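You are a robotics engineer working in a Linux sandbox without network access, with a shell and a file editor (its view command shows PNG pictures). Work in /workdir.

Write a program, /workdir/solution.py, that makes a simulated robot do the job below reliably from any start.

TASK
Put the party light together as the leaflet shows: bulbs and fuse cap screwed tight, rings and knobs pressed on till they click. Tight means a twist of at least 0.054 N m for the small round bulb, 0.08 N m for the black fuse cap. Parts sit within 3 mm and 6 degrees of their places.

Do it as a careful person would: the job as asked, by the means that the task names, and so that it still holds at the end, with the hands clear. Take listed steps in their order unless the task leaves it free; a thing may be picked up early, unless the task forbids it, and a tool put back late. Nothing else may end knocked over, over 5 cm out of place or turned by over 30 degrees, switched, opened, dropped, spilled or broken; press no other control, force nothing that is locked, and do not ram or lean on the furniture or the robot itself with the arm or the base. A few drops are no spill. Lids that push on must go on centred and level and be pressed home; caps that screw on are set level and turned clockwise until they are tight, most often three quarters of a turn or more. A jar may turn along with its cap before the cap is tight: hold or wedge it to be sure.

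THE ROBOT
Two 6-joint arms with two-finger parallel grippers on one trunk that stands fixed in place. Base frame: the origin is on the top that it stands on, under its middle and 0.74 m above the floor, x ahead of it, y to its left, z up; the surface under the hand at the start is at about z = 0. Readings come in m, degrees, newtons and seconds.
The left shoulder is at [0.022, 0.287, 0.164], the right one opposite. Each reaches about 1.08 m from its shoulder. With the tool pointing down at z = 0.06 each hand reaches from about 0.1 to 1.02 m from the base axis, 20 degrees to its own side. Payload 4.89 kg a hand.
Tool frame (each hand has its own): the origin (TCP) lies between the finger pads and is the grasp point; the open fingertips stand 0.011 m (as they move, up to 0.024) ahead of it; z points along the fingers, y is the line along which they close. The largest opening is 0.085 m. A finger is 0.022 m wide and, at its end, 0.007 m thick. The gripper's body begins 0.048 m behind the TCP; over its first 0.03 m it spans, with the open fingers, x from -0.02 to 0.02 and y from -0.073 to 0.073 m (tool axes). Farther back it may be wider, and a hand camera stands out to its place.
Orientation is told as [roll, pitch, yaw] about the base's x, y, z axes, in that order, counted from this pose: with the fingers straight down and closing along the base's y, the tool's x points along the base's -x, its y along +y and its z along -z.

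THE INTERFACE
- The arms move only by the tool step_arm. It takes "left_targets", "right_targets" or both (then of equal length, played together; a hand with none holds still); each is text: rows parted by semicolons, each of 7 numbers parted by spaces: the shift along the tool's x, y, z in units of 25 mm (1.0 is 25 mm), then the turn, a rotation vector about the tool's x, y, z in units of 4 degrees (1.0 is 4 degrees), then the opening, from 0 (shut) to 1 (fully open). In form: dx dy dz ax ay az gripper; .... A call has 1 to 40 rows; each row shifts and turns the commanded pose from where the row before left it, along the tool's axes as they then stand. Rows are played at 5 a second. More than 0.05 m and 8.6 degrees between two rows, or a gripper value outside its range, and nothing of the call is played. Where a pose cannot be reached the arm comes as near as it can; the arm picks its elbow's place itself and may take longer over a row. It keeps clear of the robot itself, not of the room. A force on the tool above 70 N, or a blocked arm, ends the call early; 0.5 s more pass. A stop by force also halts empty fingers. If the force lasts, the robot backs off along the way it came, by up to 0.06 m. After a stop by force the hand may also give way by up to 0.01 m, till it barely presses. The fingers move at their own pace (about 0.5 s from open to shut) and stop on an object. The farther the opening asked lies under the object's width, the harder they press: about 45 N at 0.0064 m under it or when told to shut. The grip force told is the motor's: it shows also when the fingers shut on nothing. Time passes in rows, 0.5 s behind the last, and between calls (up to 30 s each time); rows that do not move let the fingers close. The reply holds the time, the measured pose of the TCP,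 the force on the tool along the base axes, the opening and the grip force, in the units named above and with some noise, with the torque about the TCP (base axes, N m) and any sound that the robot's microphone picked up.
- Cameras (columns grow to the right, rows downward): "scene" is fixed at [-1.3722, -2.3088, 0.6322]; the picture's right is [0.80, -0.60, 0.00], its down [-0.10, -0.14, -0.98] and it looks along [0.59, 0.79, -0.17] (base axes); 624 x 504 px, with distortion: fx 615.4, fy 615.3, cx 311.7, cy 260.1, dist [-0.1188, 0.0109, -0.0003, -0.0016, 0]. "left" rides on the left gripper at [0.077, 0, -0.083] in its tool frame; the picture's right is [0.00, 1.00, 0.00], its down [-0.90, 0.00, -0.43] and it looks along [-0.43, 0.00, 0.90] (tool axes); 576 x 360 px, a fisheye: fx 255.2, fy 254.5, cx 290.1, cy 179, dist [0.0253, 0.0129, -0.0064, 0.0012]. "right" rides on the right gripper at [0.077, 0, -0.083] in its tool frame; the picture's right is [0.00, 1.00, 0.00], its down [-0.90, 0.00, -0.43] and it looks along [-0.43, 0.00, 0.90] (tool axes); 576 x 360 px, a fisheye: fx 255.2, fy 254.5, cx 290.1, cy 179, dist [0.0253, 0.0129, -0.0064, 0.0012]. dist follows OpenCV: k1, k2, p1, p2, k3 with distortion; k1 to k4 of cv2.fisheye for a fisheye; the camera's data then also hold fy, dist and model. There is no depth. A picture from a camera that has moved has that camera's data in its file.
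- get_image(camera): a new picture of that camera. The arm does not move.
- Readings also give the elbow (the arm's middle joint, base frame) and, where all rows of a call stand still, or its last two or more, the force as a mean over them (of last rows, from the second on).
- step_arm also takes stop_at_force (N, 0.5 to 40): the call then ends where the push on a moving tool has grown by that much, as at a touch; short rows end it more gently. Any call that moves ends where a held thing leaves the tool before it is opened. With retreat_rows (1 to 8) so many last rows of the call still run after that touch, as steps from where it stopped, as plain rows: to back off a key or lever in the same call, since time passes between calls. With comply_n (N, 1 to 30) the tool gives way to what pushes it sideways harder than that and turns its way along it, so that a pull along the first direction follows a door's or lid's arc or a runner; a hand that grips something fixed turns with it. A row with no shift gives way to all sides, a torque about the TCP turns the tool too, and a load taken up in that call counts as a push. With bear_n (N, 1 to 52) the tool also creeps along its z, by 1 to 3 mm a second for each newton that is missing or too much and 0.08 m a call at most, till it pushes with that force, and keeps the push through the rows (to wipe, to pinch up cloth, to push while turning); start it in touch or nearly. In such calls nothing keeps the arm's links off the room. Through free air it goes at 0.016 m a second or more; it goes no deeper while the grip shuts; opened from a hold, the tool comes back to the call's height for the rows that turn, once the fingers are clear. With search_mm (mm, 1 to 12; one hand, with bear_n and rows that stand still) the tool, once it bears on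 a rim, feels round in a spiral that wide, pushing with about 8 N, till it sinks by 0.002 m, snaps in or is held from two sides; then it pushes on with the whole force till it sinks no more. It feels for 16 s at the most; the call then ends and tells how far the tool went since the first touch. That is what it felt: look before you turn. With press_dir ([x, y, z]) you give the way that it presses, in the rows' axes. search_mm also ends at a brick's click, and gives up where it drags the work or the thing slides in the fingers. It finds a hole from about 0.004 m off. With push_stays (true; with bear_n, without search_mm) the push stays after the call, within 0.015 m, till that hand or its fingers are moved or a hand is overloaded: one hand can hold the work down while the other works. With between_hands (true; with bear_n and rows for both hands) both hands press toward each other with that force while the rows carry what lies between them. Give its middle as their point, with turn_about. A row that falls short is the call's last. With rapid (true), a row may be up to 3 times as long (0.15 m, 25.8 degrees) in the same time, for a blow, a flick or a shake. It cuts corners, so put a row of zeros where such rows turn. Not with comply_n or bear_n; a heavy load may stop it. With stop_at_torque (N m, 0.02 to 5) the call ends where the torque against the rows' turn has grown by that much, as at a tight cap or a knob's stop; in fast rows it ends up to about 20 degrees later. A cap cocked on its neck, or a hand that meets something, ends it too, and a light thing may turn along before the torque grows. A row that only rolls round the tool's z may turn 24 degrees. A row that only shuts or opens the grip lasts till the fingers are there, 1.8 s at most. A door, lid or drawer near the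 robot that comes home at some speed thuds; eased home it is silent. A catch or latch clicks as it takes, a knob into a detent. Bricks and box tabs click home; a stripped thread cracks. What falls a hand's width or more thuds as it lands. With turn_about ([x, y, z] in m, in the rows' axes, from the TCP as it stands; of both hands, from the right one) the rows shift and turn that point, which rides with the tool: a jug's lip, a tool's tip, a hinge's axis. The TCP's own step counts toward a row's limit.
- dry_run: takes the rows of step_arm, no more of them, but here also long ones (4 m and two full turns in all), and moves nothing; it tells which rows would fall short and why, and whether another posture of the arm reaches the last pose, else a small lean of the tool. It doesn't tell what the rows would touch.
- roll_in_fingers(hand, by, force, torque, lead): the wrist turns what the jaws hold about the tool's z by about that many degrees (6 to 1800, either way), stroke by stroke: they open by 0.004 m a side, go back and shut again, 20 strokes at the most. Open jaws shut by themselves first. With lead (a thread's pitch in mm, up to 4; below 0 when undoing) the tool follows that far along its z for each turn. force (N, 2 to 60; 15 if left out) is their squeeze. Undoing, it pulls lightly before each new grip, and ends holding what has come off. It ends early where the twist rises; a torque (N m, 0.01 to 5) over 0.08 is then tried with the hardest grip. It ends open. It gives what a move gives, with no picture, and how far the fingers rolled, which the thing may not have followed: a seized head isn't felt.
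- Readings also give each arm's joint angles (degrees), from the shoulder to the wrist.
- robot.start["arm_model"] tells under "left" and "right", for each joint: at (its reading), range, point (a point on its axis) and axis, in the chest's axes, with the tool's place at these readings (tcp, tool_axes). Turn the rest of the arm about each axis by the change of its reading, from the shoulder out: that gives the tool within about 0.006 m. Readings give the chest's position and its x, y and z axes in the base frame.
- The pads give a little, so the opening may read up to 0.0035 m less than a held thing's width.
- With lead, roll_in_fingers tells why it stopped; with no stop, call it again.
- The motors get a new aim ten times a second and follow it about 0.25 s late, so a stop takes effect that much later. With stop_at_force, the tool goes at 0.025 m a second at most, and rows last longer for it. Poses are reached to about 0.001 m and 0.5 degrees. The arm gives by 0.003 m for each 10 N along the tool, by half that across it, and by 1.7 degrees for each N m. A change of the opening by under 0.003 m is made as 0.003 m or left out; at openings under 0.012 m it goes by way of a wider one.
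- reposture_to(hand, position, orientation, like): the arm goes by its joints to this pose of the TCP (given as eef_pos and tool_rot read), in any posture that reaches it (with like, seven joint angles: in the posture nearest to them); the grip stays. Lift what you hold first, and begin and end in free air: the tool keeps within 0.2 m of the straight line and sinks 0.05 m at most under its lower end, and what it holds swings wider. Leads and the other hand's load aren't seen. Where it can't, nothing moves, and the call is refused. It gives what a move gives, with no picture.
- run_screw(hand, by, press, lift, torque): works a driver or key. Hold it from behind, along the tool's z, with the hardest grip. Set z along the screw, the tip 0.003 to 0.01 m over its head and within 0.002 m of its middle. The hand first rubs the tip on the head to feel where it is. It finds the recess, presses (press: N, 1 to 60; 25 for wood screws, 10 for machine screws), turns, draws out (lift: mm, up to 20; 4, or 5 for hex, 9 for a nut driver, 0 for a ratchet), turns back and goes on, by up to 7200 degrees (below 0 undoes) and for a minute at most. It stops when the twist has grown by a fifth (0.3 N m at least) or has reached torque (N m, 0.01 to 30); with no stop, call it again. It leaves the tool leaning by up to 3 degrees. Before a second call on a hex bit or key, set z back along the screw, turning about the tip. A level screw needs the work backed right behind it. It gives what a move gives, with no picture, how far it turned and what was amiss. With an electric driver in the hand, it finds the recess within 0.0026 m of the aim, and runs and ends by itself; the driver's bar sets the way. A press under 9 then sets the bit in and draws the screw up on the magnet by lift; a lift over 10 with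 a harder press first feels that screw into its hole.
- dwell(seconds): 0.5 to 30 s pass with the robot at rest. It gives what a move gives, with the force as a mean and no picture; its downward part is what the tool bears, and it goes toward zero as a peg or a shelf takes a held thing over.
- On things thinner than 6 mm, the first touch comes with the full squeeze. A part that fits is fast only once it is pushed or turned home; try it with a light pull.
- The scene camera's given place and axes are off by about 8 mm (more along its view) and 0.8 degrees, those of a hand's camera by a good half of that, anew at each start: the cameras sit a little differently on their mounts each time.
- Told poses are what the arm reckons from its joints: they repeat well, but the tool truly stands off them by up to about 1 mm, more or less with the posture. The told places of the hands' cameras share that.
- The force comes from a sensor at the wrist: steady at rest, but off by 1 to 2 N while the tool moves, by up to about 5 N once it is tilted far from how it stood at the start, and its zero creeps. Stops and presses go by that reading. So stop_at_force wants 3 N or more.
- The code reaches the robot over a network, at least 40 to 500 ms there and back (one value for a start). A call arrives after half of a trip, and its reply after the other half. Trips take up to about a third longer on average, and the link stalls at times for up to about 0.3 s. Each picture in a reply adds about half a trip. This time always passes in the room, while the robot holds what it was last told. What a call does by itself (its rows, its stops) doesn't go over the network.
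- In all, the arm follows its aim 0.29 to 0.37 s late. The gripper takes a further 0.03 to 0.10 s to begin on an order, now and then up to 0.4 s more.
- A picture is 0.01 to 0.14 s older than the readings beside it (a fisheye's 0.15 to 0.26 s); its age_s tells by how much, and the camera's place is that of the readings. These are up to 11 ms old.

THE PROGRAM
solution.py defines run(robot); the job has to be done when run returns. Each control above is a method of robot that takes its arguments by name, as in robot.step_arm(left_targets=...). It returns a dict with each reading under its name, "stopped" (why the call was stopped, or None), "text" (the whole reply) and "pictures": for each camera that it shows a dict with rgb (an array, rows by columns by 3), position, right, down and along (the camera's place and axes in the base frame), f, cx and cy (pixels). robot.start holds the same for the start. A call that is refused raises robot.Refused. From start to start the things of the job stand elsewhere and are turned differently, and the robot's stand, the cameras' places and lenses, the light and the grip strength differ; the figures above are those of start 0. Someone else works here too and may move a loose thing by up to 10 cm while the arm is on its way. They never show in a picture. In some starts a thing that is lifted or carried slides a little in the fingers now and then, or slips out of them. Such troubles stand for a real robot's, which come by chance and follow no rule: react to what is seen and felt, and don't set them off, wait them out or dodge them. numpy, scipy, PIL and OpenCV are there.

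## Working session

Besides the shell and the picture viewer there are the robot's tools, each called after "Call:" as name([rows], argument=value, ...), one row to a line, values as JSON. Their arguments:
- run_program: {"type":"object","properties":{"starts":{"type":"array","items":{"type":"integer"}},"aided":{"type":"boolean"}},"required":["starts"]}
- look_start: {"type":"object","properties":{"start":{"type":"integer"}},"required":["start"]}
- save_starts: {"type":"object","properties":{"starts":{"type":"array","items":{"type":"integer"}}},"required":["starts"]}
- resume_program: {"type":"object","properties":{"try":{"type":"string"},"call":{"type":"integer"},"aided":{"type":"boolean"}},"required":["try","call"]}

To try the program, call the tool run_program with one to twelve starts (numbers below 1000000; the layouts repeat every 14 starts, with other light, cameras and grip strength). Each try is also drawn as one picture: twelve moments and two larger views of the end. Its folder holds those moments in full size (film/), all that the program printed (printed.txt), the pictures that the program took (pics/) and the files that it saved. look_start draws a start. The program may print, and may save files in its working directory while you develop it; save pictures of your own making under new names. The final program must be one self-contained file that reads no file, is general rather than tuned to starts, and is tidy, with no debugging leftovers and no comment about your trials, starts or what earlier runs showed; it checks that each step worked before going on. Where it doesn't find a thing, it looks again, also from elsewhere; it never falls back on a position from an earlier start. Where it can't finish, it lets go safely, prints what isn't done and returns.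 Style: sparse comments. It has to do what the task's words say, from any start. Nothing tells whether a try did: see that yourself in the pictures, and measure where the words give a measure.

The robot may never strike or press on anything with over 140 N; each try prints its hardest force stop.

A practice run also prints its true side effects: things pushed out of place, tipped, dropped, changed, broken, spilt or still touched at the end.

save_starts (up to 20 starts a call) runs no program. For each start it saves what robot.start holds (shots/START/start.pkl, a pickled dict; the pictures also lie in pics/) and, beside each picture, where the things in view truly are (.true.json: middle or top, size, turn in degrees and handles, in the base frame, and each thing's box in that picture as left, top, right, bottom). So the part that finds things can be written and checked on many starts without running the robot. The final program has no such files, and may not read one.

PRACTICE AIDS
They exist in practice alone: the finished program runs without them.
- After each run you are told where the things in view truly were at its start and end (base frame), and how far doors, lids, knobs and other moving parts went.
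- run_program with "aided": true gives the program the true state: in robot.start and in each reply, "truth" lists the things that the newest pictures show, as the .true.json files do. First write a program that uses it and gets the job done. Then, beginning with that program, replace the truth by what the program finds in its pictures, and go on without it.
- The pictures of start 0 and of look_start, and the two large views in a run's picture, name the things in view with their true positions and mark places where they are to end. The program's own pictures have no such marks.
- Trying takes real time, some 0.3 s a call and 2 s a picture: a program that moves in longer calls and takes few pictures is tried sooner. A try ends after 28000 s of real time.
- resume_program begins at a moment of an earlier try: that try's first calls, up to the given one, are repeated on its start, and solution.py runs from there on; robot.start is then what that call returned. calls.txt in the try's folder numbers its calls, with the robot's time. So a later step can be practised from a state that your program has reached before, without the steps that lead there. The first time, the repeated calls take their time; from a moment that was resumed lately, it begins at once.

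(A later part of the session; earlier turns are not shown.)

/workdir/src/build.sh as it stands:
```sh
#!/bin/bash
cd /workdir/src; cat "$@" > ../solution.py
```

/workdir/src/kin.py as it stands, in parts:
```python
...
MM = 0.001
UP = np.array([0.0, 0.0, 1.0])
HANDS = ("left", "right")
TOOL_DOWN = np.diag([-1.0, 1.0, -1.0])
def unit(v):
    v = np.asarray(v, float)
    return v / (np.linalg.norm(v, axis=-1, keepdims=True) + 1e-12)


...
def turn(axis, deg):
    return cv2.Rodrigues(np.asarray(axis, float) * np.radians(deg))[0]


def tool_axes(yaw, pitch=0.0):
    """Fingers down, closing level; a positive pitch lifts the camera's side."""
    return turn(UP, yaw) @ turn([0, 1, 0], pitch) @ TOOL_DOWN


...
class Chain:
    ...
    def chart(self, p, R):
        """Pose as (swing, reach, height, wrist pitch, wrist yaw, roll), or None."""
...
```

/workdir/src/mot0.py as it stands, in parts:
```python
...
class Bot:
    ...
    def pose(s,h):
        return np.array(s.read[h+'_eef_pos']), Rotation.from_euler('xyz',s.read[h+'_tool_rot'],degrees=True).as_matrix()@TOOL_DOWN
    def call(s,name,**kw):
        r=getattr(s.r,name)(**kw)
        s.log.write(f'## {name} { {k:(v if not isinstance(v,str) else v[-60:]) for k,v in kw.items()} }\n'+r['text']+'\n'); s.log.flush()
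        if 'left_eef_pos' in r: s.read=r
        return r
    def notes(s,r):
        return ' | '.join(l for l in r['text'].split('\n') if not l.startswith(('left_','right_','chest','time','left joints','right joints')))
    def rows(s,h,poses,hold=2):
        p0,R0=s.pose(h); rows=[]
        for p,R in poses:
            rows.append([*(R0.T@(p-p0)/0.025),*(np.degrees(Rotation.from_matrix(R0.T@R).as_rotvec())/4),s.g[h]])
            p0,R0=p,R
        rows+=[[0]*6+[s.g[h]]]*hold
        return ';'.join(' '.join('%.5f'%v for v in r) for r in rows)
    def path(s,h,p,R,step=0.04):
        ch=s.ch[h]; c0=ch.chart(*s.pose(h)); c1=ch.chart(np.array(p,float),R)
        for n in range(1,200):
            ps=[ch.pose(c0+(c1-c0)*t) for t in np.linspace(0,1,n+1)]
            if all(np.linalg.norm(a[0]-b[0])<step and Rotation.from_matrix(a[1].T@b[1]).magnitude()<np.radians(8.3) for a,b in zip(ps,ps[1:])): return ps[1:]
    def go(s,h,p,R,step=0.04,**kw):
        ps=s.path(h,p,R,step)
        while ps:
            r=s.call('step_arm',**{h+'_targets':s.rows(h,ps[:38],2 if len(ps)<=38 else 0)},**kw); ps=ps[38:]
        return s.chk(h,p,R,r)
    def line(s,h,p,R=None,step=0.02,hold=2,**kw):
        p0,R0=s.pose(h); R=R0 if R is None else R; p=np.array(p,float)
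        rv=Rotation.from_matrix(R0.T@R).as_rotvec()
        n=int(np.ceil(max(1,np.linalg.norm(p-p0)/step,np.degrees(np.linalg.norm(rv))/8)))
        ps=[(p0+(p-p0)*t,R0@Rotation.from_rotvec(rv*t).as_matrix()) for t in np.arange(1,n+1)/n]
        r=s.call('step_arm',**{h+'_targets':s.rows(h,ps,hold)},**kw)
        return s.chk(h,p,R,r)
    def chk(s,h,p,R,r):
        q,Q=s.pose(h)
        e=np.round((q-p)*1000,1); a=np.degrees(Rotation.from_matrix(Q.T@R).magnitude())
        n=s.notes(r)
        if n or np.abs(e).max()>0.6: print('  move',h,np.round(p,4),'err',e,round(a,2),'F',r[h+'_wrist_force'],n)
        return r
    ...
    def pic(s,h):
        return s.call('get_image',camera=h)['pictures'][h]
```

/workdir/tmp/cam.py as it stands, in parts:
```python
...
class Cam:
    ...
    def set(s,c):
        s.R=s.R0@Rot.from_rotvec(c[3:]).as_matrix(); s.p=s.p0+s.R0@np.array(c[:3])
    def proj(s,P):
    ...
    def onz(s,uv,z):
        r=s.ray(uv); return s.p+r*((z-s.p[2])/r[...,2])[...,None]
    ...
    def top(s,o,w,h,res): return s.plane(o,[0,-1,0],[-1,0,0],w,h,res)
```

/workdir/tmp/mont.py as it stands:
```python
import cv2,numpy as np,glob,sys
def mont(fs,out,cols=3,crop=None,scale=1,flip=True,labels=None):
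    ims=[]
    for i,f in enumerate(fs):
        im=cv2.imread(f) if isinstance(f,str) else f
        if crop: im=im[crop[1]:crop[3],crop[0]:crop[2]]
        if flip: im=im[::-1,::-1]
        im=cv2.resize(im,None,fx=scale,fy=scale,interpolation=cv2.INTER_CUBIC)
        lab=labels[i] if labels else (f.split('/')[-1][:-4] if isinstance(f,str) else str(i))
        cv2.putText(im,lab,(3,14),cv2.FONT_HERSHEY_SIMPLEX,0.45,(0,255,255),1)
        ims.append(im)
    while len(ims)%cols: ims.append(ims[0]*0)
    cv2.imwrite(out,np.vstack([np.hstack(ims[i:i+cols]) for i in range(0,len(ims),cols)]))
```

View /workdir/tmp/m1.png

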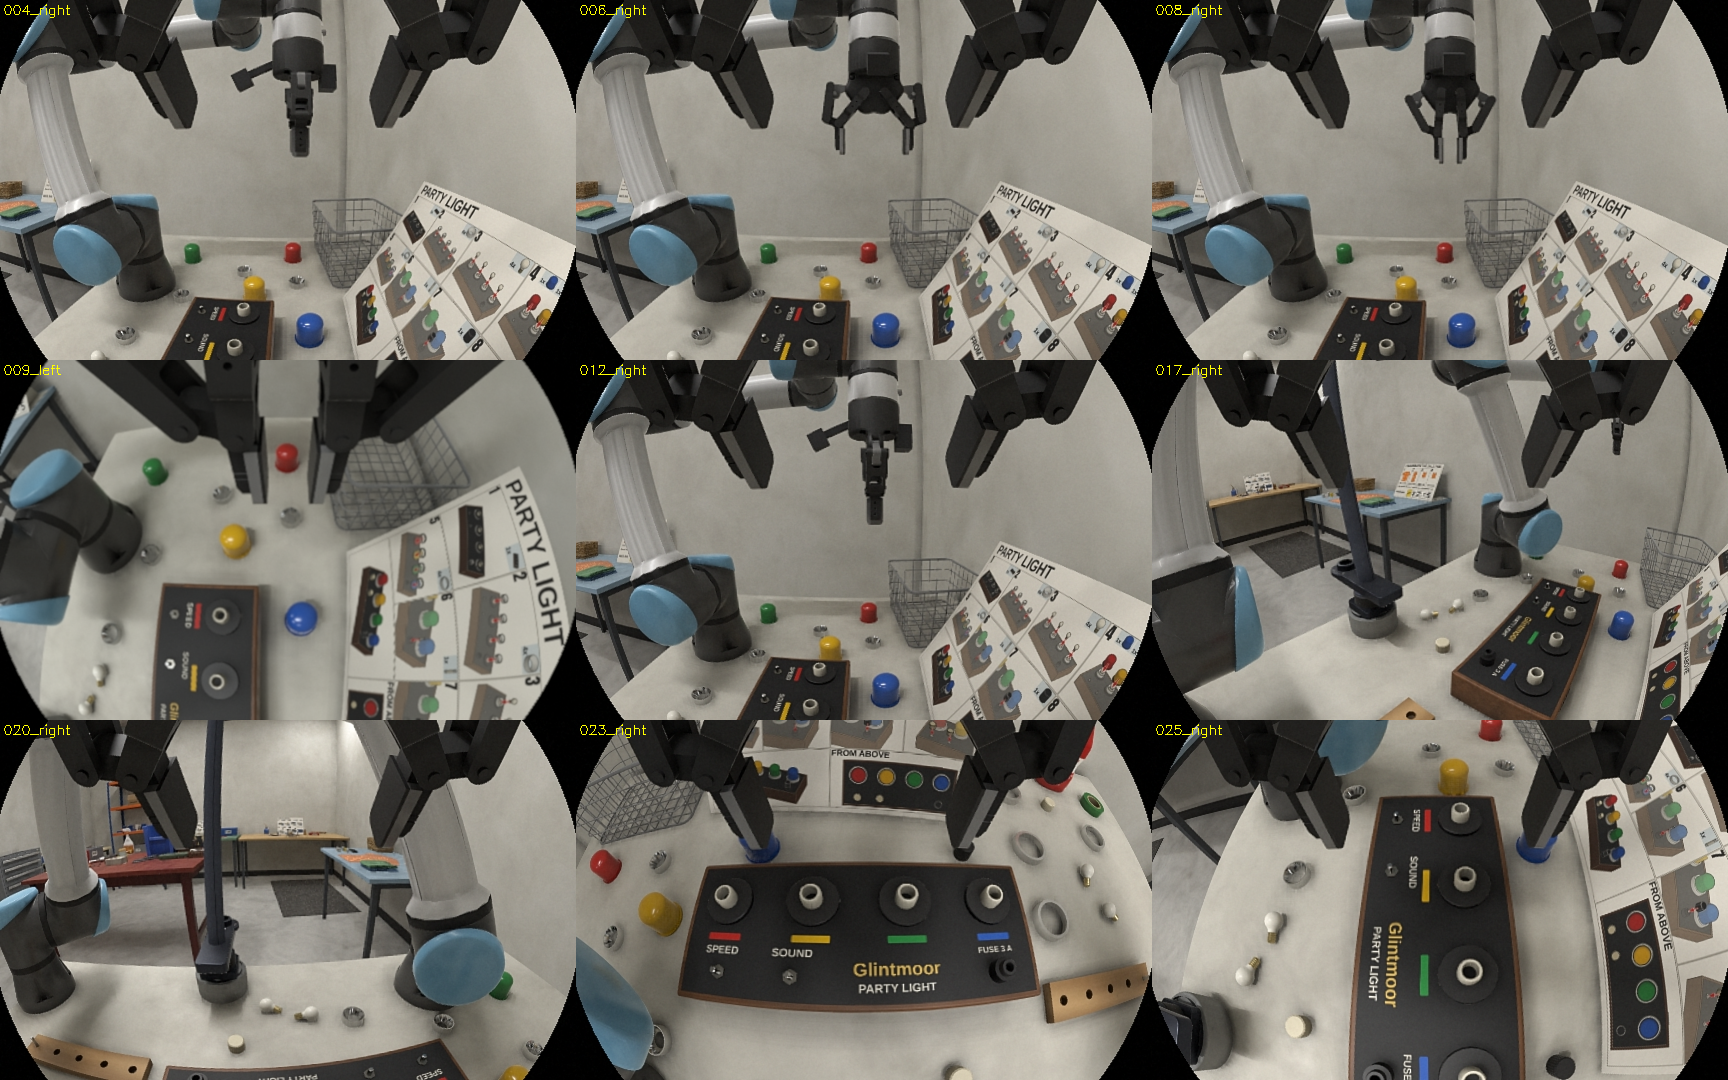

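```bash
cd /workdir/tmp; cat > ba.py <<'E'
from mont import *
from cam import *
from scipy.optimize import least_squares
import re,pickle
fs=sorted(glob.glob('../runs/005_start9/pics/*.png'))[10:]
cams=[Cam(f) for f in fs]
txt=open('../runs/005_start9/log.txt').read().split('## ')
poses=[];last=None
for t in txt:
    m=re.search(r'right_eef_pos: (.*)\nright_tool_rot: (.*)',t)
    if m: last=(np.array(eval(m[1])),Rot.from_euler('xyz',eval(m[2]),degrees=True).as_matrix()@np.diag([-1,1,-1]))
    if t.startswith('get_image'): poses.append(last)
poses=poses[7:]
C=np.array([[0,1,0],[-0.903,0,-0.4297],[-0.4297,0,0.903]]).T
import sys
if sys.argv[1]=='read':
    for c,(p,R) in zip(cams,poses):
        c.p0=p+R@np.array([0.077,0,-0.083]); c.set(np.zeros(6))
def bars(c,h):
    res=0.00025; W,H=1600,800
    im=c.top([0.305,0.14,h],W,H,res).astype(np.float32)
    out={}
    ch=im.max(2)-im.min(2)
    m=(ch>45).astype(np.uint8)
    n,lab,st,ce=cv2.connectedComponentsWithStats(m)
    for i in range(1,n):
        x,y,w,hh,a=st[i]
        if 105<w<150 and 17<hh<36 and a>0.8*w*hh:
            sub=im[y-8:y+hh+8,x-8:x+w+8].sum(2); lo=np.median(np.r_[sub[0],sub[-1]]); hi=np.median(sub[12:-12,12:-12])
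            wt=np.clip((sub-lo)/(hi-lo),0.15,0.85)-0.15
            yy,xx=np.mgrid[y-8:y+hh+8,x-8:x+w+8]
            cx,cy=(wt*xx).sum()/wt.sum(),(wt*yy).sum()/wt.sum()
            P=np.array([0.305-(cy-(H-1)/2)*res,0.14-(cx-(W-1)/2)*res,h])
            k=int(round((0.14-P[1])/0.085+1.5)); out[k]=c.proj(P)
    return out
h=0.06;x=np.zeros(6)
for it in range(3):
    obs=[]
    for i,c in enumerate(cams):
        c.set(x[:6]); obs+=[(i,k,uv) for k,uv in bars(c,h).items()]
    def f(x):
        r=[]
        for i,k,uv in obs:
            cams[i].set(x[:6]); r.append(cams[i].onz(uv,x[6])[:2]-x[7+2*k:9+2*k])
        return np.ravel(r)*1000
    x0=np.r_[x[:6],h,np.ravel([[0.29,0.14-(k-1.5)*0.085] for k in range(4)])]
    s=least_squares(f,x0,x_scale=0.001); x=s.x; h=x[6]
print(len(obs),'rms',s.fun.std(),x[:3]*1000,np.degrees(x[3:6]),x[6],x[7:].reshape(4,2))
for i in range(len(cams)): print(i,[(k,list(np.round(r,2))) for (j,k,_),r in zip(obs,s.fun.reshape(-1,2).tolist()) if j==i].__repr__().replace('np.float64',''))
np.save('corr9.npy',x)
E
python3 ba.py read | head -4; python3 ba.py cam
```

```text
36 rms 0.36915540173754247 [-0.82164574 -3.86858159  3.14797387] [-0.32360449  0.03139306  0.22521329] 0.057939632079479636 [[0.29410607 0.27232459]
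 [0.29409032 0.18430717]
 [0.29410946 0.09571237]
 [0.29416203 0.00785602]]
36 rms 0.3422350402723591 [-0.67187475 -4.00851515  3.47322519] [-0.32645575 -0.01654811  0.27320006] 0.058030377328729475 [[0.29439983 0.27291266]
 [0.29434332 0.18499625]
 [0.29424727 0.09647992]
 [0.29420927 0.0087069 ]]
0 [(0, [(0.03), (-0.01)]), (3, [(-0.45), (-0.02)]), (2, [(-0.32), (-0.3)])]
1 [(2, [(0.02), (-0.25)])]
2 [(3, [(-0.09), (0.43)]), (2, [(-0.04), (0.06)])]
3 [(1, [(-0.0), (-0.0)]), (2, [(-0.1), (-0.19)])]
4 [(0, [(0.11), (-0.16)]), (3, [(-0.07), (-0.09)]), (2, [(0.12), (0.08)])]
5 [(3, [(0.14), (0.15)]), (2, [(0.18), (1.38)])]
6 [(2, [(0.26), (0.65)]), (3, [(0.28), (0.02)])]
7 [(3, [(0.24), (-0.88)]), (2, [(0.28), (-0.79)])]
8 [(1, [(0.02), (-0.03)]), (2, [(-0.05), (-1.33)]), (3, [(-0.1), (-0.56)])]
9 [(0, [(0.36), (0.32)]), (1, [(0.11), (-0.2)]), (3, [(-0.06), (0.01)]), (2, [(-0.11), (0.12)])]
10 [(0, [(-0.13), (0.05)]), (1, [(-0.02), (0.09)]), (3, [(0.05), (-0.01)]), (2, [(0.05), (0.31)])]
11 [(1, [(-0.11), (0.14)]), (3, [(0.0), (0.74)]), (0, [(-0.18), (0.01)]), (2, [(-0.09), (0.31)])]
12 [(3, [(0.06), (0.21)]), (2, [(-0.11), (0.27)])]
13 [(0, [(-0.19), (-0.21)]), (2, [(-0.09), (-0.31)])]
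```

```bash
cd /workdir/tmp; python3 -c "
from mont import *
from cam import *
x=np.load('corr9.npy')
fs=sorted(glob.glob('../runs/005_start9/pics/*.png'))[10:]
ims=[Cam(f,x[:6]).top([0.305,0.1408,0.058],1900,850,0.0002) for f in fs]
med=np.median(np.array(ims),0).astype(np.uint8)
med=(255*(med/255.)**0.7).astype(np.uint8)
for i in range(-190,191,10):
    u=int(949.5+i*5); cv2.line(med,(u,0),(u,10 if i%50 else 25),(0,0,255),1)
    if i%50==0: cv2.putText(med,str(i),(u,38),0,0.5,(0,0,255))
for i in range(-80,81,10):
    u=int(424.5-i*5); cv2.line(med,(0,u),(10,u),(0,0,255),1); cv2.putText(med,str(i),(12,u+4),0,0.4,(0,0,255))
cv2.imwrite('m1.png',med)
"
```

```text
(no output)
```

View /workdir/tmp/m1.png

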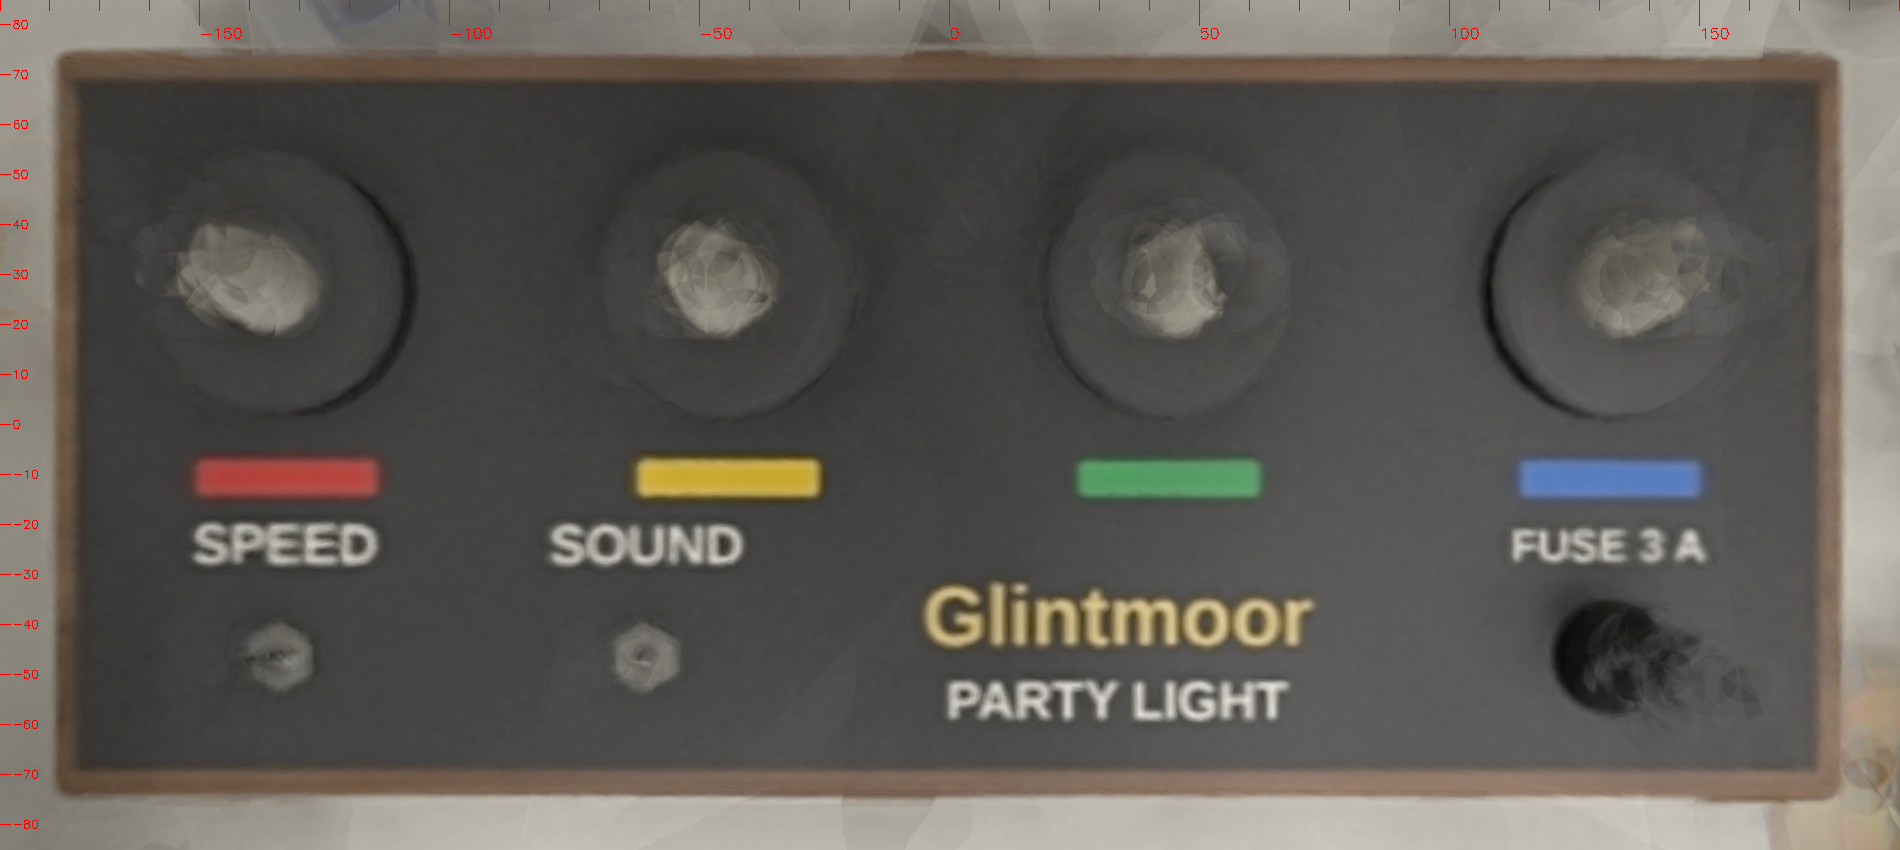

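```bash
cd /workdir/src; cat > view.py <<'E'
class View:
    """One picture of a hand camera, with its pose corrected for the measured mount."""

    def __init__(self, picture, mount):
        self.rgb = np.asarray(picture["rgb"], np.float32)
        self.soft = cv2.GaussianBlur(self.rgb, (0, 0), 0.7)
        self.focal = np.array([picture["f"], picture["fy"]])
        self.middle = np.array([picture["cx"], picture["cy"]])
        self.dist = picture["dist"]
        u, _, v = np.linalg.svd(np.column_stack([picture["right"], picture["down"], picture["along"]]))
        self.told = np.asarray(picture["position"], float), u @ v
        self.open = np.ones(self.rgb.shape[:2], np.uint8)
        self.remount(mount)

    def remount(self, mount):
        p, R = self.told
        self.p, self.R = p + R @ mount[:3], R @ cv2.Rodrigues(mount[3:])[0]

    def project(self, points):
        q = (points - self.p) @ self.R
        r = np.hypot(q[..., 0], q[..., 1]) + 1e-12
        t = np.minimum(np.arctan2(r, q[..., 2]), 1.55)
        k, t2 = self.dist, t * t
        t = t * (1 + t2 * (k[0] + t2 * (k[1] + t2 * (k[2] + t2 * k[3]))))
        return q[..., :2] * (t / r)[..., None] * self.focal + self.middle

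    def rays(self, pixels):
        m = (pixels - self.middle) / self.focal
        bent = np.linalg.norm(m, axis=-1) + 1e-12
        t, k = bent, self.dist
        for _ in range(8):
            t2 = t * t
            t = bent / (1 + t2 * (k[0] + t2 * (k[1] + t2 * (k[2] + t2 * k[3]))))
        return np.concatenate([m * (np.sin(t) / bent)[..., None], np.cos(t)[..., None]], -1) @ self.R.T

    def at_height(self, pixels, z):
        r = self.rays(np.asarray(pixels, float))
        return self.p + r * ((z - self.p[2]) / np.minimum(r[..., 2], -1e-3))[..., None]

    @staticmethod
    def sample(image, pixels, how=cv2.INTER_LINEAR):
        shape, flat = pixels.shape[:-1], pixels.reshape(-1, 2).astype(np.float32)
        padded = np.resize(flat, (len(flat) // 256 + 1, 256, 2))
        out = cv2.remap(image, padded, None, how, borderMode=cv2.BORDER_CONSTANT)
        return out.reshape(-1, *image.shape[2:])[: len(flat)].reshape(shape + image.shape[2:])

    def sees(self, points):
        return self.sample(self.open, self.project(points), cv2.INTER_NEAREST) > 0

    def across(self, points, tangents):
        """Pixels of outline points, and the picture's direction to the right of each tangent."""
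        pixels = self.project(points)
        t = unit(self.project(points + 1e-4 * tangents) - pixels)
        return pixels, np.stack([-t[..., 1], t[..., 0]], -1)

    def find_edges(self, points, tangents, signs, reach):
        """The colour step next to each outline point: its pixel, normal and weight."""
        pixels, normals = self.across(points, tangents)
        steps = np.arange(-reach - 1.0, reach + 1.01, 0.5)
        line = pixels[:, None] + steps[None, :, None] * normals[:, None]
        colour = self.sample(self.soft, line, cv2.INTER_CUBIC)
        step = colour[:, 2:] - colour[:, :-2]
        size = np.sqrt((step**2).mean(-1))
        size *= (signs[:, None] * step.sum(-1) >= 0)
        peak = (size[:, 1:-1] >= size[:, :-2]) & (size[:, 1:-1] > size[:, 2:])
        near = np.exp(-0.5 * (steps[2:-2] / (0.7 * reach)) ** 2)
        i = np.argmax(np.sqrt(size[:, 1:-1]) * peak * near, 1) + 1
        n = np.arange(len(i))
        a, b, c = size[n, i - 1], size[n, i], size[n, i + 1]
        shift = steps[i + 1] + 0.25 * np.clip((a - c) / np.minimum(a - 2 * b + c, -1e-6), -1, 1)
        seen = self.sample(self.open, line[:, [0, -1]], cv2.INTER_NEAREST).all(1)
        weight = np.clip((b - 1.0) / 5.0, 0, 1) * peak[n, i - 1] * seen
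        return pixels + shift[:, None] * normals, normals, weight


def fit_outline(views, outline, start, reaches, prior=None):
    """Fits the parameters of outline(view, x) to the pictures' edges; gives them and the share that agrees."""
    x = np.array(start, float)
    for reach in reaches:
        found = []
        for view in views:
            points, tangents, signs, shown = outline(view, x)
            pixels, normals, weight = view.find_edges(points, tangents, signs, reach)
            found.append((pixels, normals, weight * shown, shown & view.sees(points)))

        def misses(x):
            return [((v.project(outline(v, x)[0]) - f[0]) * f[1]).sum(1) for v, f in zip(views, found)]

        def residuals(x):
            held = (x - start) / prior if prior is not None else []
            return np.concatenate([m * np.sqrt(f[2]) for m, f in zip(misses(x), found)] + [held])

        x = least_squares(residuals, x, loss="cauchy", f_scale=0.15 * reach + 0.1, x_scale=MM, max_nfev=12).x
    agree = sum(((np.abs(m) < 0.8) * f[2] * f[3]).sum() for m, f in zip(misses(x), found))
    return x, agree / max(sum(f[3].sum() for f in found), 20)

E
cd ../tmp; cat > dev.py <<'E'
import json,glob,re,sys
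from mont import mont
def load(*names):
    g={}
    exec(''.join(open('/workdir/src/'+n).read() for n in names),g)
    return g
import numpy as np,cv2
def pic(f):
    d=json.load(open(f[:-4]+'.json')); d['rgb']=cv2.imread(f)[...,::-1]; return d
def draw(v,pts,col=(0,255,0),im=None,s=1):
    if im is None: im=cv2.resize(v.rgb[...,::-1].astype(np.uint8),None,fx=s,fy=s,interpolation=cv2.INTER_CUBIC)
    for u in v.project(pts):
        cv2.circle(im,(int(round((u[0]+.5)*s-.5)),int(round((u[1]+.5)*s-.5))),0 if s<3 else 1,col,-1)
    return im
E
cat > ba2.py <<'E'
from dev import *
globals().update(load('kin.py','view.py'))
fs=sorted(glob.glob('../runs/005_start9/pics/*.png'))[10:]
x0=np.load('corr9.npy')
vs=[View(pic(f),x0[:6]) for f in fs]
txt=open('../runs/005_start9/log.txt').read().split('## ')
poses=[];last=None
for t in txt:
    m=re.search(r'right_eef_pos: (.*)\nright_tool_rot: (.*)',t)
    if m: last=(np.array(eval(m[1])),Rotation.from_euler('xyz',eval(m[2]),degrees=True).as_matrix()@np.diag([-1,1,-1]))
    if t.startswith('get_image'): poses.append(last)
poses=poses[7:]
if sys.argv[1]=='read':
    for v,(p,R) in zip(vs,poses): v.told=(p+R@np.array([0.077,0,-0.083]),v.told[1])
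m=np.ones((360,576),np.uint8); m[222:,:205]=0; m[222:,372:]=0; m[335:]=0
yy,xx=np.mgrid[:360,:576]; m[np.hypot(xx-290,yy-179)>280]=0
for v in vs: v.open=m
def rect(cx,cy,a,b,na,nb,s):
    P=[];T=[]
    ta=np.linspace(-1,1,na+2)[1:-1]; tb=np.linspace(-1,1,nb+2)[1:-1]*(0.6 if nb<5 else 1)
    for t in ta: P+=[[cx+a*t,cy-b],[cx+a*t,cy+b]]; T+=[[1,0],[-1,0]]
    for t in tb: P+=[[cx+a,cy+b*t],[cx-a,cy+b*t]]; T+=[[0,1],[0,-1]]
    return np.array(P),np.array(T,float),np.full(len(P),s)
def out(v,x):
    v.remount(x[:6])
    parts=[rect(k*x[10],x[11],x[12],x[13],10,4,-1) for k in(-1.5,-.5,.5,1.5)]+[rect(0,0,x[14],x[15],30,12,1)]
    P,T,S=[np.concatenate([p[i] for p in parts]) for i in range(3)]
    R=turn(UP,np.degrees(x[9]))[:,:2]
    return x[6:9]+P@R.T,T@R.T,S,np.ones(len(P),bool)
x=np.r_[x0[:6],0.305,0.1408,0.058,-np.pi/2,0.088,-0.0107,0.018,0.0035,0.174,0.069]
x,q=fit_outline(vs,out,x,[3,2,1.5])
np.set_printoptions(suppress=True,precision=2,linewidth=150)
print(q,x[:3]*1e3,np.degrees(x[3:6]),x[6:9]*1e3,np.degrees(x[9]),x[10:]*1e3)
for v in vs:
    def o2(v,y):
        z=x.copy(); z[6:10]=y; return out(v,z)
    y,q=fit_outline([v],o2,x[6:10],[2,1.5]); print((y[:3]-x[6:9])*1e3,round(np.degrees(y[3]-x[9]),2),round(q,2),v.p)
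np.save('case9'+sys.argv[1],x)
E
python3 ba2.py cam; python3 ba2.py read
```

```text
0.9768756187125428 [-0.56 -3.81  3.61] [-0.31 -0.01  0.23] [304.95 141.11  58.38] -90.01169902066424 [ 88.01 -10.53  18.06   3.54 173.93  68.89]
[-0.22 -0.1  -0.02] -0.07 1.0 [0.23 0.14 0.28]
[-0.07  0.11  0.02] -0.07 0.95 [0.31 0.06 0.28]
[-0.13  0.15  0.06] -0.02 1.0 [0.38 0.13 0.28]
[-0.05 -0.13 -0.22] -0.05 0.95 [0.3  0.22 0.28]
[ 0.05 -0.03 -0.05] -0.02 0.99 [0.29 0.14 0.3 ]
[ 0.05  0.06 -0.1 ] 0.01 0.98 [0.23 0.05 0.2 ]
[ 0.14 -0.27  0.04] 0.02 0.97 [0.38 0.04 0.2 ]
[0.13 0.02 0.08] -0.04 0.99 [0.31 0.02 0.2 ]
[ 0.02 -0.3  -0.15] -0.02 0.94 [0.31 0.18 0.2 ]
[ 0.07 -0.01 -0.02] -0.07 0.97 [0.23 0.22 0.2 ]
[ 0.05 -0.09  0.08] 0.03 0.97 [0.38 0.21 0.2 ]
[ 0.04  0.19 -0.23] 0.06 0.99 [0.29 0.22 0.23]
[-0.06  0.04  0.14] 0.04 0.98 [0.29 0.06 0.23]
[-0.08 -0.06 -0.33] 0.03 1.0 [0.22 0.14 0.38]
0.9768616140705265 [-0.73 -3.79  3.44] [-0.32  0.04  0.18] [304.75 140.38  58.09] -89.96199222326575 [ 88.12 -10.53  18.09   3.54 174.12  68.96]
[ 0.02 -0.06  0.02] -0.06 1.0 [0.23 0.14 0.28]
[ 0.04  0.19 -0.05] -0.06 0.95 [0.31 0.06 0.28]
[-0.16  0.25 -0.31] -0.02 1.0 [0.38 0.13 0.28]
[-0.27 -0.05 -0.3 ] -0.04 0.95 [0.3  0.22 0.28]
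[-0.2   0.08 -0.25] -0.02 0.99 [0.29 0.14 0.3 ]
[-0.11 -0.1   0.13] 0.02 0.98 [0.23 0.05 0.2 ]
[ 0.04 -0.25  0.12] 0.02 0.97 [0.38 0.04 0.2 ]
[ 0.07 -0.24  0.03] -0.03 0.99 [0.31 0.02 0.2 ]
[ 0.12 -0.27 -0.03] -0.01 0.94 [0.3  0.18 0.2 ]
[ 0.03  0.07 -0.01] -0.07 0.97 [0.23 0.22 0.2 ]
[ 0.04 -0.09  0.05] 0.04 0.97 [0.38 0.21 0.2 ]
[ 0.01  0.02 -0.12] 0.05 0.98 [0.29 0.22 0.23]
[0.1  0.24 0.09] 0.04 0.97 [0.29 0.06 0.23]
[-0.02  0.02 -0.37] 0.04 1.0 [0.22 0.14 0.38]
```

```bash
cd /workdir/tmp; cat > t.py <<'E'
from dev import *
import pickle
globals().update(load('kin.py','view.py'))
np.set_printoptions(suppress=True,precision=2,linewidth=150)
C=np.array([[0,1,0],[-0.903,0,-0.4297],[-0.4297,0,0.903]]).T
for s in range(0,14,2):
    st=pickle.load(open(f'/workdir/shots/{s}/start.pkl','rb'))
    o=[]
    for h in HANDS:
        v=View(st['pictures'][h],np.zeros(6)); R=v.R@C.T; p=v.p-R@np.array([0.077,0,-0.083])
        Rr=Rotation.from_euler('xyz',st[h+'_tool_rot'],degrees=True).as_matrix()@TOOL_DOWN
        o+=[(p-st[h+'_eef_pos'])*1e3,np.degrees(Rotation.from_matrix(R@Rr.T).as_rotvec())]
    print(s,*o,st['pictures']['left']['f'],st['pictures']['right']['f'])
E
python3 t.py; cat > side.py <<'E'
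from dev import *
globals().update(load('kin.py','view.py'))
def side(v,P,w=0.05,z0=-0.005,z1=0.035,res=0.0001,g=0.6):
    "orthographic-ish rectification on the vertical plane through P facing the camera"
    d=v.p-P; ex=unit(np.cross(UP,d)); 
    j,i=np.meshgrid(np.arange(-w/2,w/2,res),np.arange(z1,z0,-res))
    im=v.sample(v.rgb,v.project(P+j[...,None]*ex+i[...,None]*UP),cv2.INTER_CUBIC)
    im=(255*np.clip(im/255,0,1)**g).astype(np.uint8)[...,::-1].copy()
    for k in range(int(z0*1000),int(z1*1000)+1):
        y=int((z1-k/1000)/res); cv2.line(im,(0,y),(12 if k%5==0 else 5,y),(0,0,255),1)
        if k%5==0: cv2.putText(im,str(k),(14,y+4),0,0.4,(0,0,255))
    for k in range(-int(w*500),int(w*500)+1):
        x=int((k/1000+w/2)/res); cv2.line(im,(x,im.shape[0]),(x,im.shape[0]-(12 if k%5==0 else 5)),(0,0,255),1)
    cv2.putText(im,'el %.0f'%np.degrees(np.arctan2(d[2],np.hypot(d[0],d[1]))),(60,14),0,0.5,(0,255,255))
    return im
E
cat > t.py <<'E'
from side import *
np.set_printoptions(suppress=True,precision=2,linewidth=150)
x=np.load('case9cam.npy')
fs=sorted(glob.glob('../runs/005_start9/pics/*.png'))[10:]+sorted(glob.glob('../runs/004_start9/pics/*.png'))[3:10]
vs=[View(pic(f),x[:6]) for f in fs]
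R=turn(UP,np.degrees(x[9]))
A=np.radians(np.arange(0,360,10)); RAD=np.c_[np.cos(A),np.sin(A),0*A]; TAN=np.c_[-np.sin(A),np.cos(A),0*A]
m=np.ones((360,576),np.uint8); m[222:,:205]=0; m[222:,372:]=0; m[335:]=0
for v in vs: v.open=m
def circ(name,X,Y,z,r,sign,maxd=0.19):
    c=x[6:9]+R@[X/1e3,Y/1e3,z/1e3]
    vv=[v for v in vs if np.linalg.norm(v.p-c)<maxd and v.sees(c[None])[0]]
    y,q=fit_outline(vv,lambda v,y:(y[:3]+y[3]*RAD,TAN,np.full(36,sign),np.ones(36,bool)),np.r_[c,r/1e3],[2,1.5,1.5])
    print(name,len(vv),R.T@(y[:3]-x[6:9])*1e3,round(y[3]*1e3,2),round(q,2))
circ('socket bore',132,28,20,5.8,-1);circ('socket bore',44,28,20,5.8,-1);circ('socket bore',-44,28,20,5.8,-1);circ('socket bore',-132,28,20,5.8,-1)
circ('plinth',132,28,4,26,0);circ('plinth',44,28,4,26,0)
for z in (14,17,20): circ('holder bore',132,-46,z,3.7,-1); 
for z in (14,17,20): circ('holder neck',132,-46,z,7,0); 
for z in (8,11): circ('holder base',132,-46,z,11,0); 
for z in (10,13,16): circ('shaft',-60,-46,z,2.3,1);circ('shaft',-132,-46,z,2.3,1)
ims=[]
for X,Y in [(132,28),(132,-46),(-60,-46)]:
    c=x[6:9]+R@[X/1e3,Y/1e3,0]
    vv=[v for v in vs if v.sees(c[None])[0] and np.linalg.norm(v.p-c)<0.23]
    vv.sort(key=lambda v:unit(v.p-c)[2])
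    ims+=[side(v,c,0.04,-0.008,0.032,g=0.5) for v in vv[:4]]
mont(ims,'m1.png',4,flip=False)
E
python3 t.py
```

```text
0 [ 0.21  0.04 -0.01] [ 0.01 -0.07  0.02] [-0.09  0.3   0.31] [ 0.06 -0.01 -0.05] 255.2 255.2
2 [-0.34 -0.02 -0.44] [ 0.05  0.03 -0.02] [-1.08 -0.03  0.22] [ 0.06 -0.01  0.06] 255.2 255.2
4 [ 0.65  0.36 -0.65] [ 0.04 -0.06  0.01] [1.27 0.03 0.36] [ 0.03 -0.05 -0.05] 255.2 255.2
6 [-0.18 -0.03 -0.48] [ 0.07 -0.01 -0.05] [-0.31  0.61  0.19] [0.06 0.01 0.02] 255.2 255.2
8 [ 0.04 -0.38 -0.47] [-0.03 -0.03 -0.01] [-0.48 -0.64  0.61] [-0.04  0.02  0.01] 255.2 255.2
10 [ 0.28 -0.16 -0.34] [ 0.   -0.02 -0.03] [-0.29 -0.93  0.29] [0.03 0.03 0.02] 255.2 255.2
12 [-0.1   0.02 -0.9 ] [-0.08 -0.   -0.05] [-0.69  0.32  0.32] [-0.01 -0.04 -0.02] 255.2 255.2
socket bore 7 [131.41  26.89  19.5 ] 4.5 0.13
socket bore 8 [44.17 27.15 20.06] 4.99 0.17
socket bore 6 [-43.79  29.07  20.37] 7.08 0.33
socket bore 2 [-132.14   26.54   22.5 ] 6.78 0.37
plinth 7 [132.1   27.97   3.92] 25.89 0.65
plinth 8 [44.12 27.21  4.8 ] 25.68 0.62
holder bore 8 [131.19 -45.65  12.35] 4.03 0.19
holder bore 8 [132.32 -46.05  14.65] 2.66 0.12
holder bore 8 [132.03 -45.87  21.02] 2.34 0.02
holder neck 8 [131.89 -45.77  12.7 ] 7.45 0.54
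holder neck 8 [131.81 -45.83  19.46] 6.84 0.65
holder neck 8 [131.8  -45.79  19.61] 6.85 0.64
holder base 8 [132.1  -46.41  10.55] 11.37 0.37
holder base 8 [131.86 -45.86  13.2 ] 11.48 0.71
shaft 6 [-59.97 -46.03   8.65] 3.4 0.49
shaft 4 [-131.96  -45.97   11.76] 1.3 0.57
shaft 6 [-60.42 -45.88  15.5 ] 2.97 0.23
shaft 4 [-132.01  -45.97   11.67] 1.31 0.56
shaft 6 [-60.49 -46.01  17.05] 2.84 0.22
shaft 5 [-131.28  -46.49   16.8 ] 2.54 0.3
```

View /workdir/tmp/m1.png

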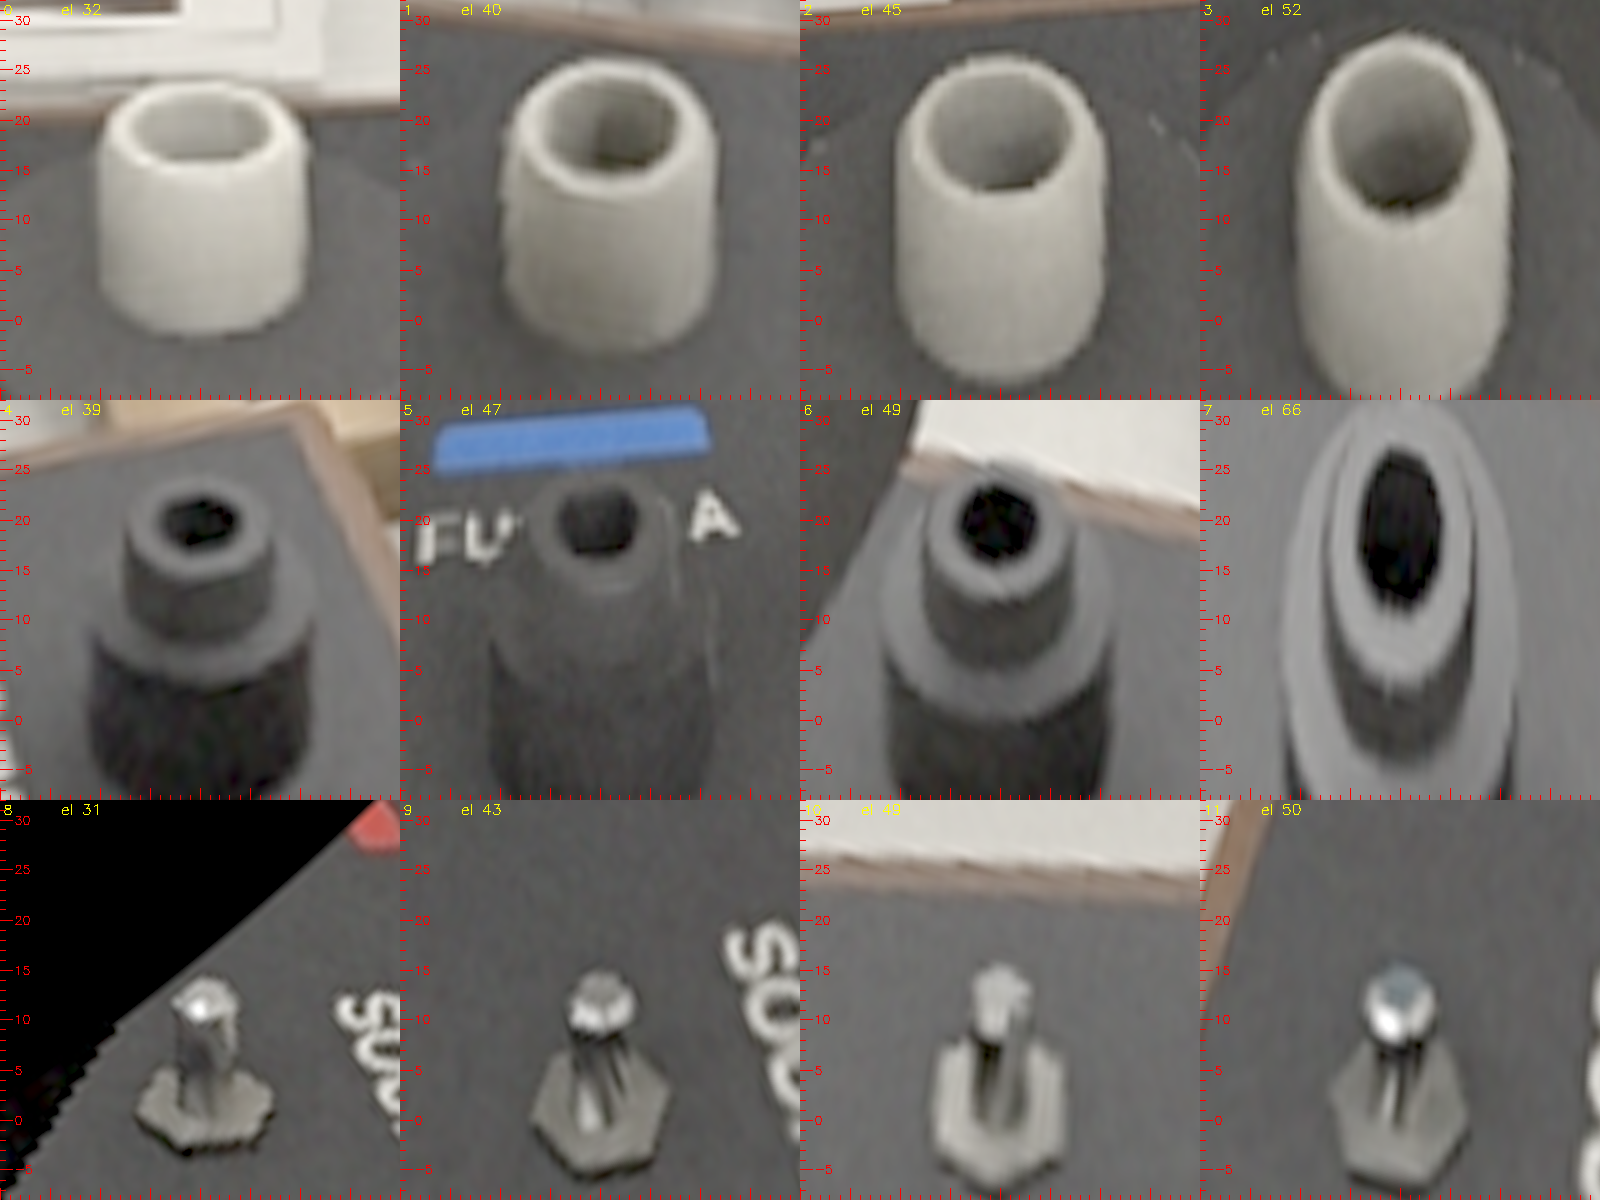

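```bash
cd /workdir/src; cat > e3.py <<'E'
import pickle
SURVEY=[(0.50,0.16,0),(0.50,0.50,0),(0.52,0.46,-150),(0.52,0.17,-170),(0.32,0.15,-170),(0.20,0.16,-175),(0.30,0.15,-90),(0.36,0.42,-135),(0.30,0.66,-100),(0.34,0.60,0),(0.26,0.17,0)]
def both(b,T):
    P={h:b.path(h,*T[h]) for h in HANDS}
    n=max(len(p) for p in P.values())
    for h in HANDS:
        ch=b.ch[h]; c0=ch.chart(*b.pose(h)); c1=ch.chart(*T[h])
        P[h]=[ch.pose(c0+(c1-c0)*t) for t in np.linspace(0,1,n+1)[1:]]
    for i in range(0,n,38):
        r=b.call('step_arm',**{h+'_targets':b.rows(h,P[h][i:i+38],2 if i+38>=n else 0) for h in HANDS})
    for h in HANDS:
        if np.linalg.norm(b.pose(h)[0]-T[h][0])>0.003 or b.notes(r): b.chk(h,*T[h],r)
def run(robot):
    t0=time.time()
    b=Bot(robot); out=[]
    for x,y,yaw in SURVEY:
        both(b,{'left':(np.array([x,y,0.30]),tool_axes(yaw)),'right':(np.array([x,-y,0.30]),tool_axes(-yaw))})
        for h in HANDS:
            p=b.pic(h); p['rgb']=cv2.imencode('.png',p['rgb'])[1]
            out.append((h,p,{k:v for k,v in b.read.items() if k not in('pictures','text')}))
    pickle.dump(out,open('survey.pkl','wb'))
    print('real',time.time()-t0)
E
cat > e4.py <<'E'
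def run(robot):
    b=Bot(robot)
    b.go('left',[0.35,0.62,0.38],tool_axes(0))
    def err(p,R):
        q,Q=b.pose('right'); return np.round((q-p)*1000,1),np.round(np.degrees(Rotation.from_matrix(Q@R.T).as_rotvec()),1)
    b.chk=lambda h,p,R,r:print('   ',*err(p,R),b.notes(r))
    for p,yaw in [([0.33,0.27,0.17],0),([0.33,0.01,0.17],60),([0.3,-0.3,0.12],-30)]:
        p=np.array(p);R=tool_axes(yaw); print(p)
        b.go('right',p,R)
        for i in range(3): b.line('right',p,R,hold=1)
        print('down'); p=p-[0,0,0.04]
        b.line('right',p,R,hold=1)
        for i in range(3): b.line('right',p,R,hold=1)
        print('down slow'); p=p-[0,0,0.02]
        b.line('right',p,R,hold=1,step=0.003,stop_at_force=5)
        b.line('right',p+[0,0,0.08],R)
    b.go('right',[0.35,-0.3,0.25],tool_axes(0))
    for p,yaw,pitch in [([0.22,-0.42,0.03],0,0),([0.25,-0.42,0.03],0,0),([0.25,-0.42,0.03],90,0),([0.28,-0.42,0.03],0,0),([0.28,-0.42,0.03],90,0),([0.3,-0.42,0.03],90,0),([0.2,-0.42,0.03],0,25),([0.18,-0.42,0.03],0,35),([0.1,-0.1,0.03],0,0),([0.05,0.0,0.1],0,0),([0.2,0.25,0.1],0,0)]:
        ps=b.path('right',p,tool_axes(yaw,pitch))
        if len(ps)<=40:
            t=time.time();r=b.call('dry_run',right_targets=b.rows('right',ps,0)); print(p,yaw,pitch,len(ps),round(time.time()-t,1),{k:v for k,v in r.items() if k not in('text','pictures')},r['text'])
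E
./build.sh kin.py mot0.py e4.py
```

```text
(no output)
```

Call:
run_program(starts=[9])

```text
start 9: the program ran to its end; ended at 53 s after 43 calls; force stops 0; side effects: none; picture: runs/006_start9/film.png
truly, at the start (base frame, m): party light case middle [0.305, 0.14, 0.039], turned -90.0 degrees; lamp reflector middle [0.294, 0.515, 0.007], turned -39.0 degrees; red lamp dome middle [0.422, 0.6, 0.026], turned 69.0 degrees; lamp reflector middle [0.428, 0.461, 0.007], turned 104.0 degrees; yellow lamp dome middle [0.333, 0.408, 0.026], turned -70.0 degrees; lamp reflector middle [0.112, 0.232, 0.007], turned -29.0 degrees; green lamp dome middle [0.131, 0.578, 0.026], turned -80.0 degrees; lamp reflector middle [0.17, 0.385, 0.007], turned 73.0 degrees; blue lamp dome middle [0.442, 0.277, 0.026], turned 95.0 degrees; cartridge fuse middle [0.216, -0.309, 0.021], turned -91.0 degrees; small round bulb middle [0.096, 0.153, 0.01], turned 177.0 degrees; chrome dome ring middle [0.585, -0.135, 0.007], turned 73.0 degrees; small round bulb middle [0.335, -0.27, 0.01], turned 148.0 degrees; chrome dome ring middle [0.452, -0.129, 0.007], turned -122.0 degrees; small round bulb middle [0.071, 0.093, 0.01], turned -23.0 degrees; chrome dome ring middle [0.328, -0.125, 0.007], turned -154.0 degrees
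truly, at the end (base frame, m): party light case middle [0.305, 0.14, 0.039], turned -90.0 degrees; lamp reflector middle [0.294, 0.515, 0.007], turned -39.0 degrees; red lamp dome middle [0.422, 0.6, 0.026], turned 69.0 degrees; lamp reflector middle [0.428, 0.461, 0.007], turned 104.0 degrees; yellow lamp dome middle [0.333, 0.408, 0.026], turned -70.0 degrees; lamp reflector middle [0.112, 0.232, 0.007], turned -29.0 degrees; green lamp dome middle [0.131, 0.578, 0.026], turned -80.0 degrees; lamp reflector middle [0.17, 0.385, 0.007], turned 73.0 degrees; blue lamp dome middle [0.442, 0.277, 0.026], turned 95.0 degrees; cartridge fuse middle [0.216, -0.309, 0.021], turned -91.0 degrees; small round bulb middle [0.096, 0.153, 0.01], turned 177.0 degrees; chrome dome ring middle [0.585, -0.135, 0.007], turned 73.0 degrees; small round bulb middle [0.335, -0.27, 0.01], turned 148.0 degrees; chrome dome ring middle [0.452, -0.129, 0.007], turned -122.0 degrees; small round bulb middle [0.071, 0.093, 0.01], turned -23.0 degrees; chrome dome ring middle [0.328, -0.125, 0.007], turned -154.0 degrees
t the robot's body; short by 0.024 m and 0.0 degrees; no clear posture reaches the last pose from here; it does with the tool turned by [-11.0, 11.0, 0.0] degrees about the base axes)
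[0.28, -0.42, 0.03] 90 0 11 0.1 {'stopped': None, 'right hand would fall short': "row 11 (row 11: the arm would meet the robot's body; short by 0.023 m and 8.0 degrees; no clear posture reaches the last pose from here; it does with the tool turned by [-11.0, -11.0, 0.0] degrees about the base axes)"} right hand would fall short: row 11 (row 11: the arm would meet the robot's body; short by 0.023 m and 8.0 degrees; no clear posture reaches the last pose from here; it does with the tool turned by [-11.0, -11.0, 0.0] degrees about the base axes)
[0.3, -0.42, 0.03] 90 0 11 0.1 {'stopped': None, 'right hand would fall short': "row 11 (row 11: the arm would meet the robot's body; short by 0.007 m and 2.0 degrees; no clear posture reaches the last pose from here; it does with the tool turned by [0.0, -15.0, 0.0] degrees about the base axes)"} right hand would fall short: row 11 (row 11: the arm would meet the robot's body; short by 0.007 m and 2.0 degrees; no clear posture reaches the last pose from here; it does with the tool turned by [0.0, -15.0, 0.0] degrees about the base axes)
[0.2, -0.42, 0.03] 0 25 8 0.1 {'stopped': None, 'every row is in reach': ''} every row is in reach
[0.18, -0.42, 0.03] 0 35 9 0.1 {'stopped': None, 'every row is in reach': ''} every row is in reach
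[0.1, -0.1, 0.03] 0 0 11 0.1 {'stopped': None, 'every row is in reach': ''} every row is in reach
[0.05, 0.0, 0.1] 0 0 14 0.1 {'stopped': None, 'right hand would fall short': "row 14 (row 14: the arm would meet the robot's body; short by 0.039 m and 0.0 degrees; no clear posture reaches the last pose from here; it does with the tool turned by [-30.0, 0.0, 0.0] degrees about the base axes)"} right hand would fall short: row 14 (row 14: the arm would meet the robot's body; short by 0.039 m and 0.0 degrees; no clear posture reaches the last pose from here; it does with the tool turned by [-30.0, 0.0, 0.0] degrees about the base axes)
[0.2, 0.25, 0.1] 0 0 22 0.1 {'stopped': None, 'right hand would fall short': 'row 21, 22 (row 21: the arm would meet the other arm; short by 0.023 m and 0.0 degrees; no clear posture reaches the last pose from here)'} right hand would fall short: row 21, 22 (row 21: the arm would meet the other arm; short by 0.023 m and 0.0 degrees; no clear posture reaches the last pose from here)
```

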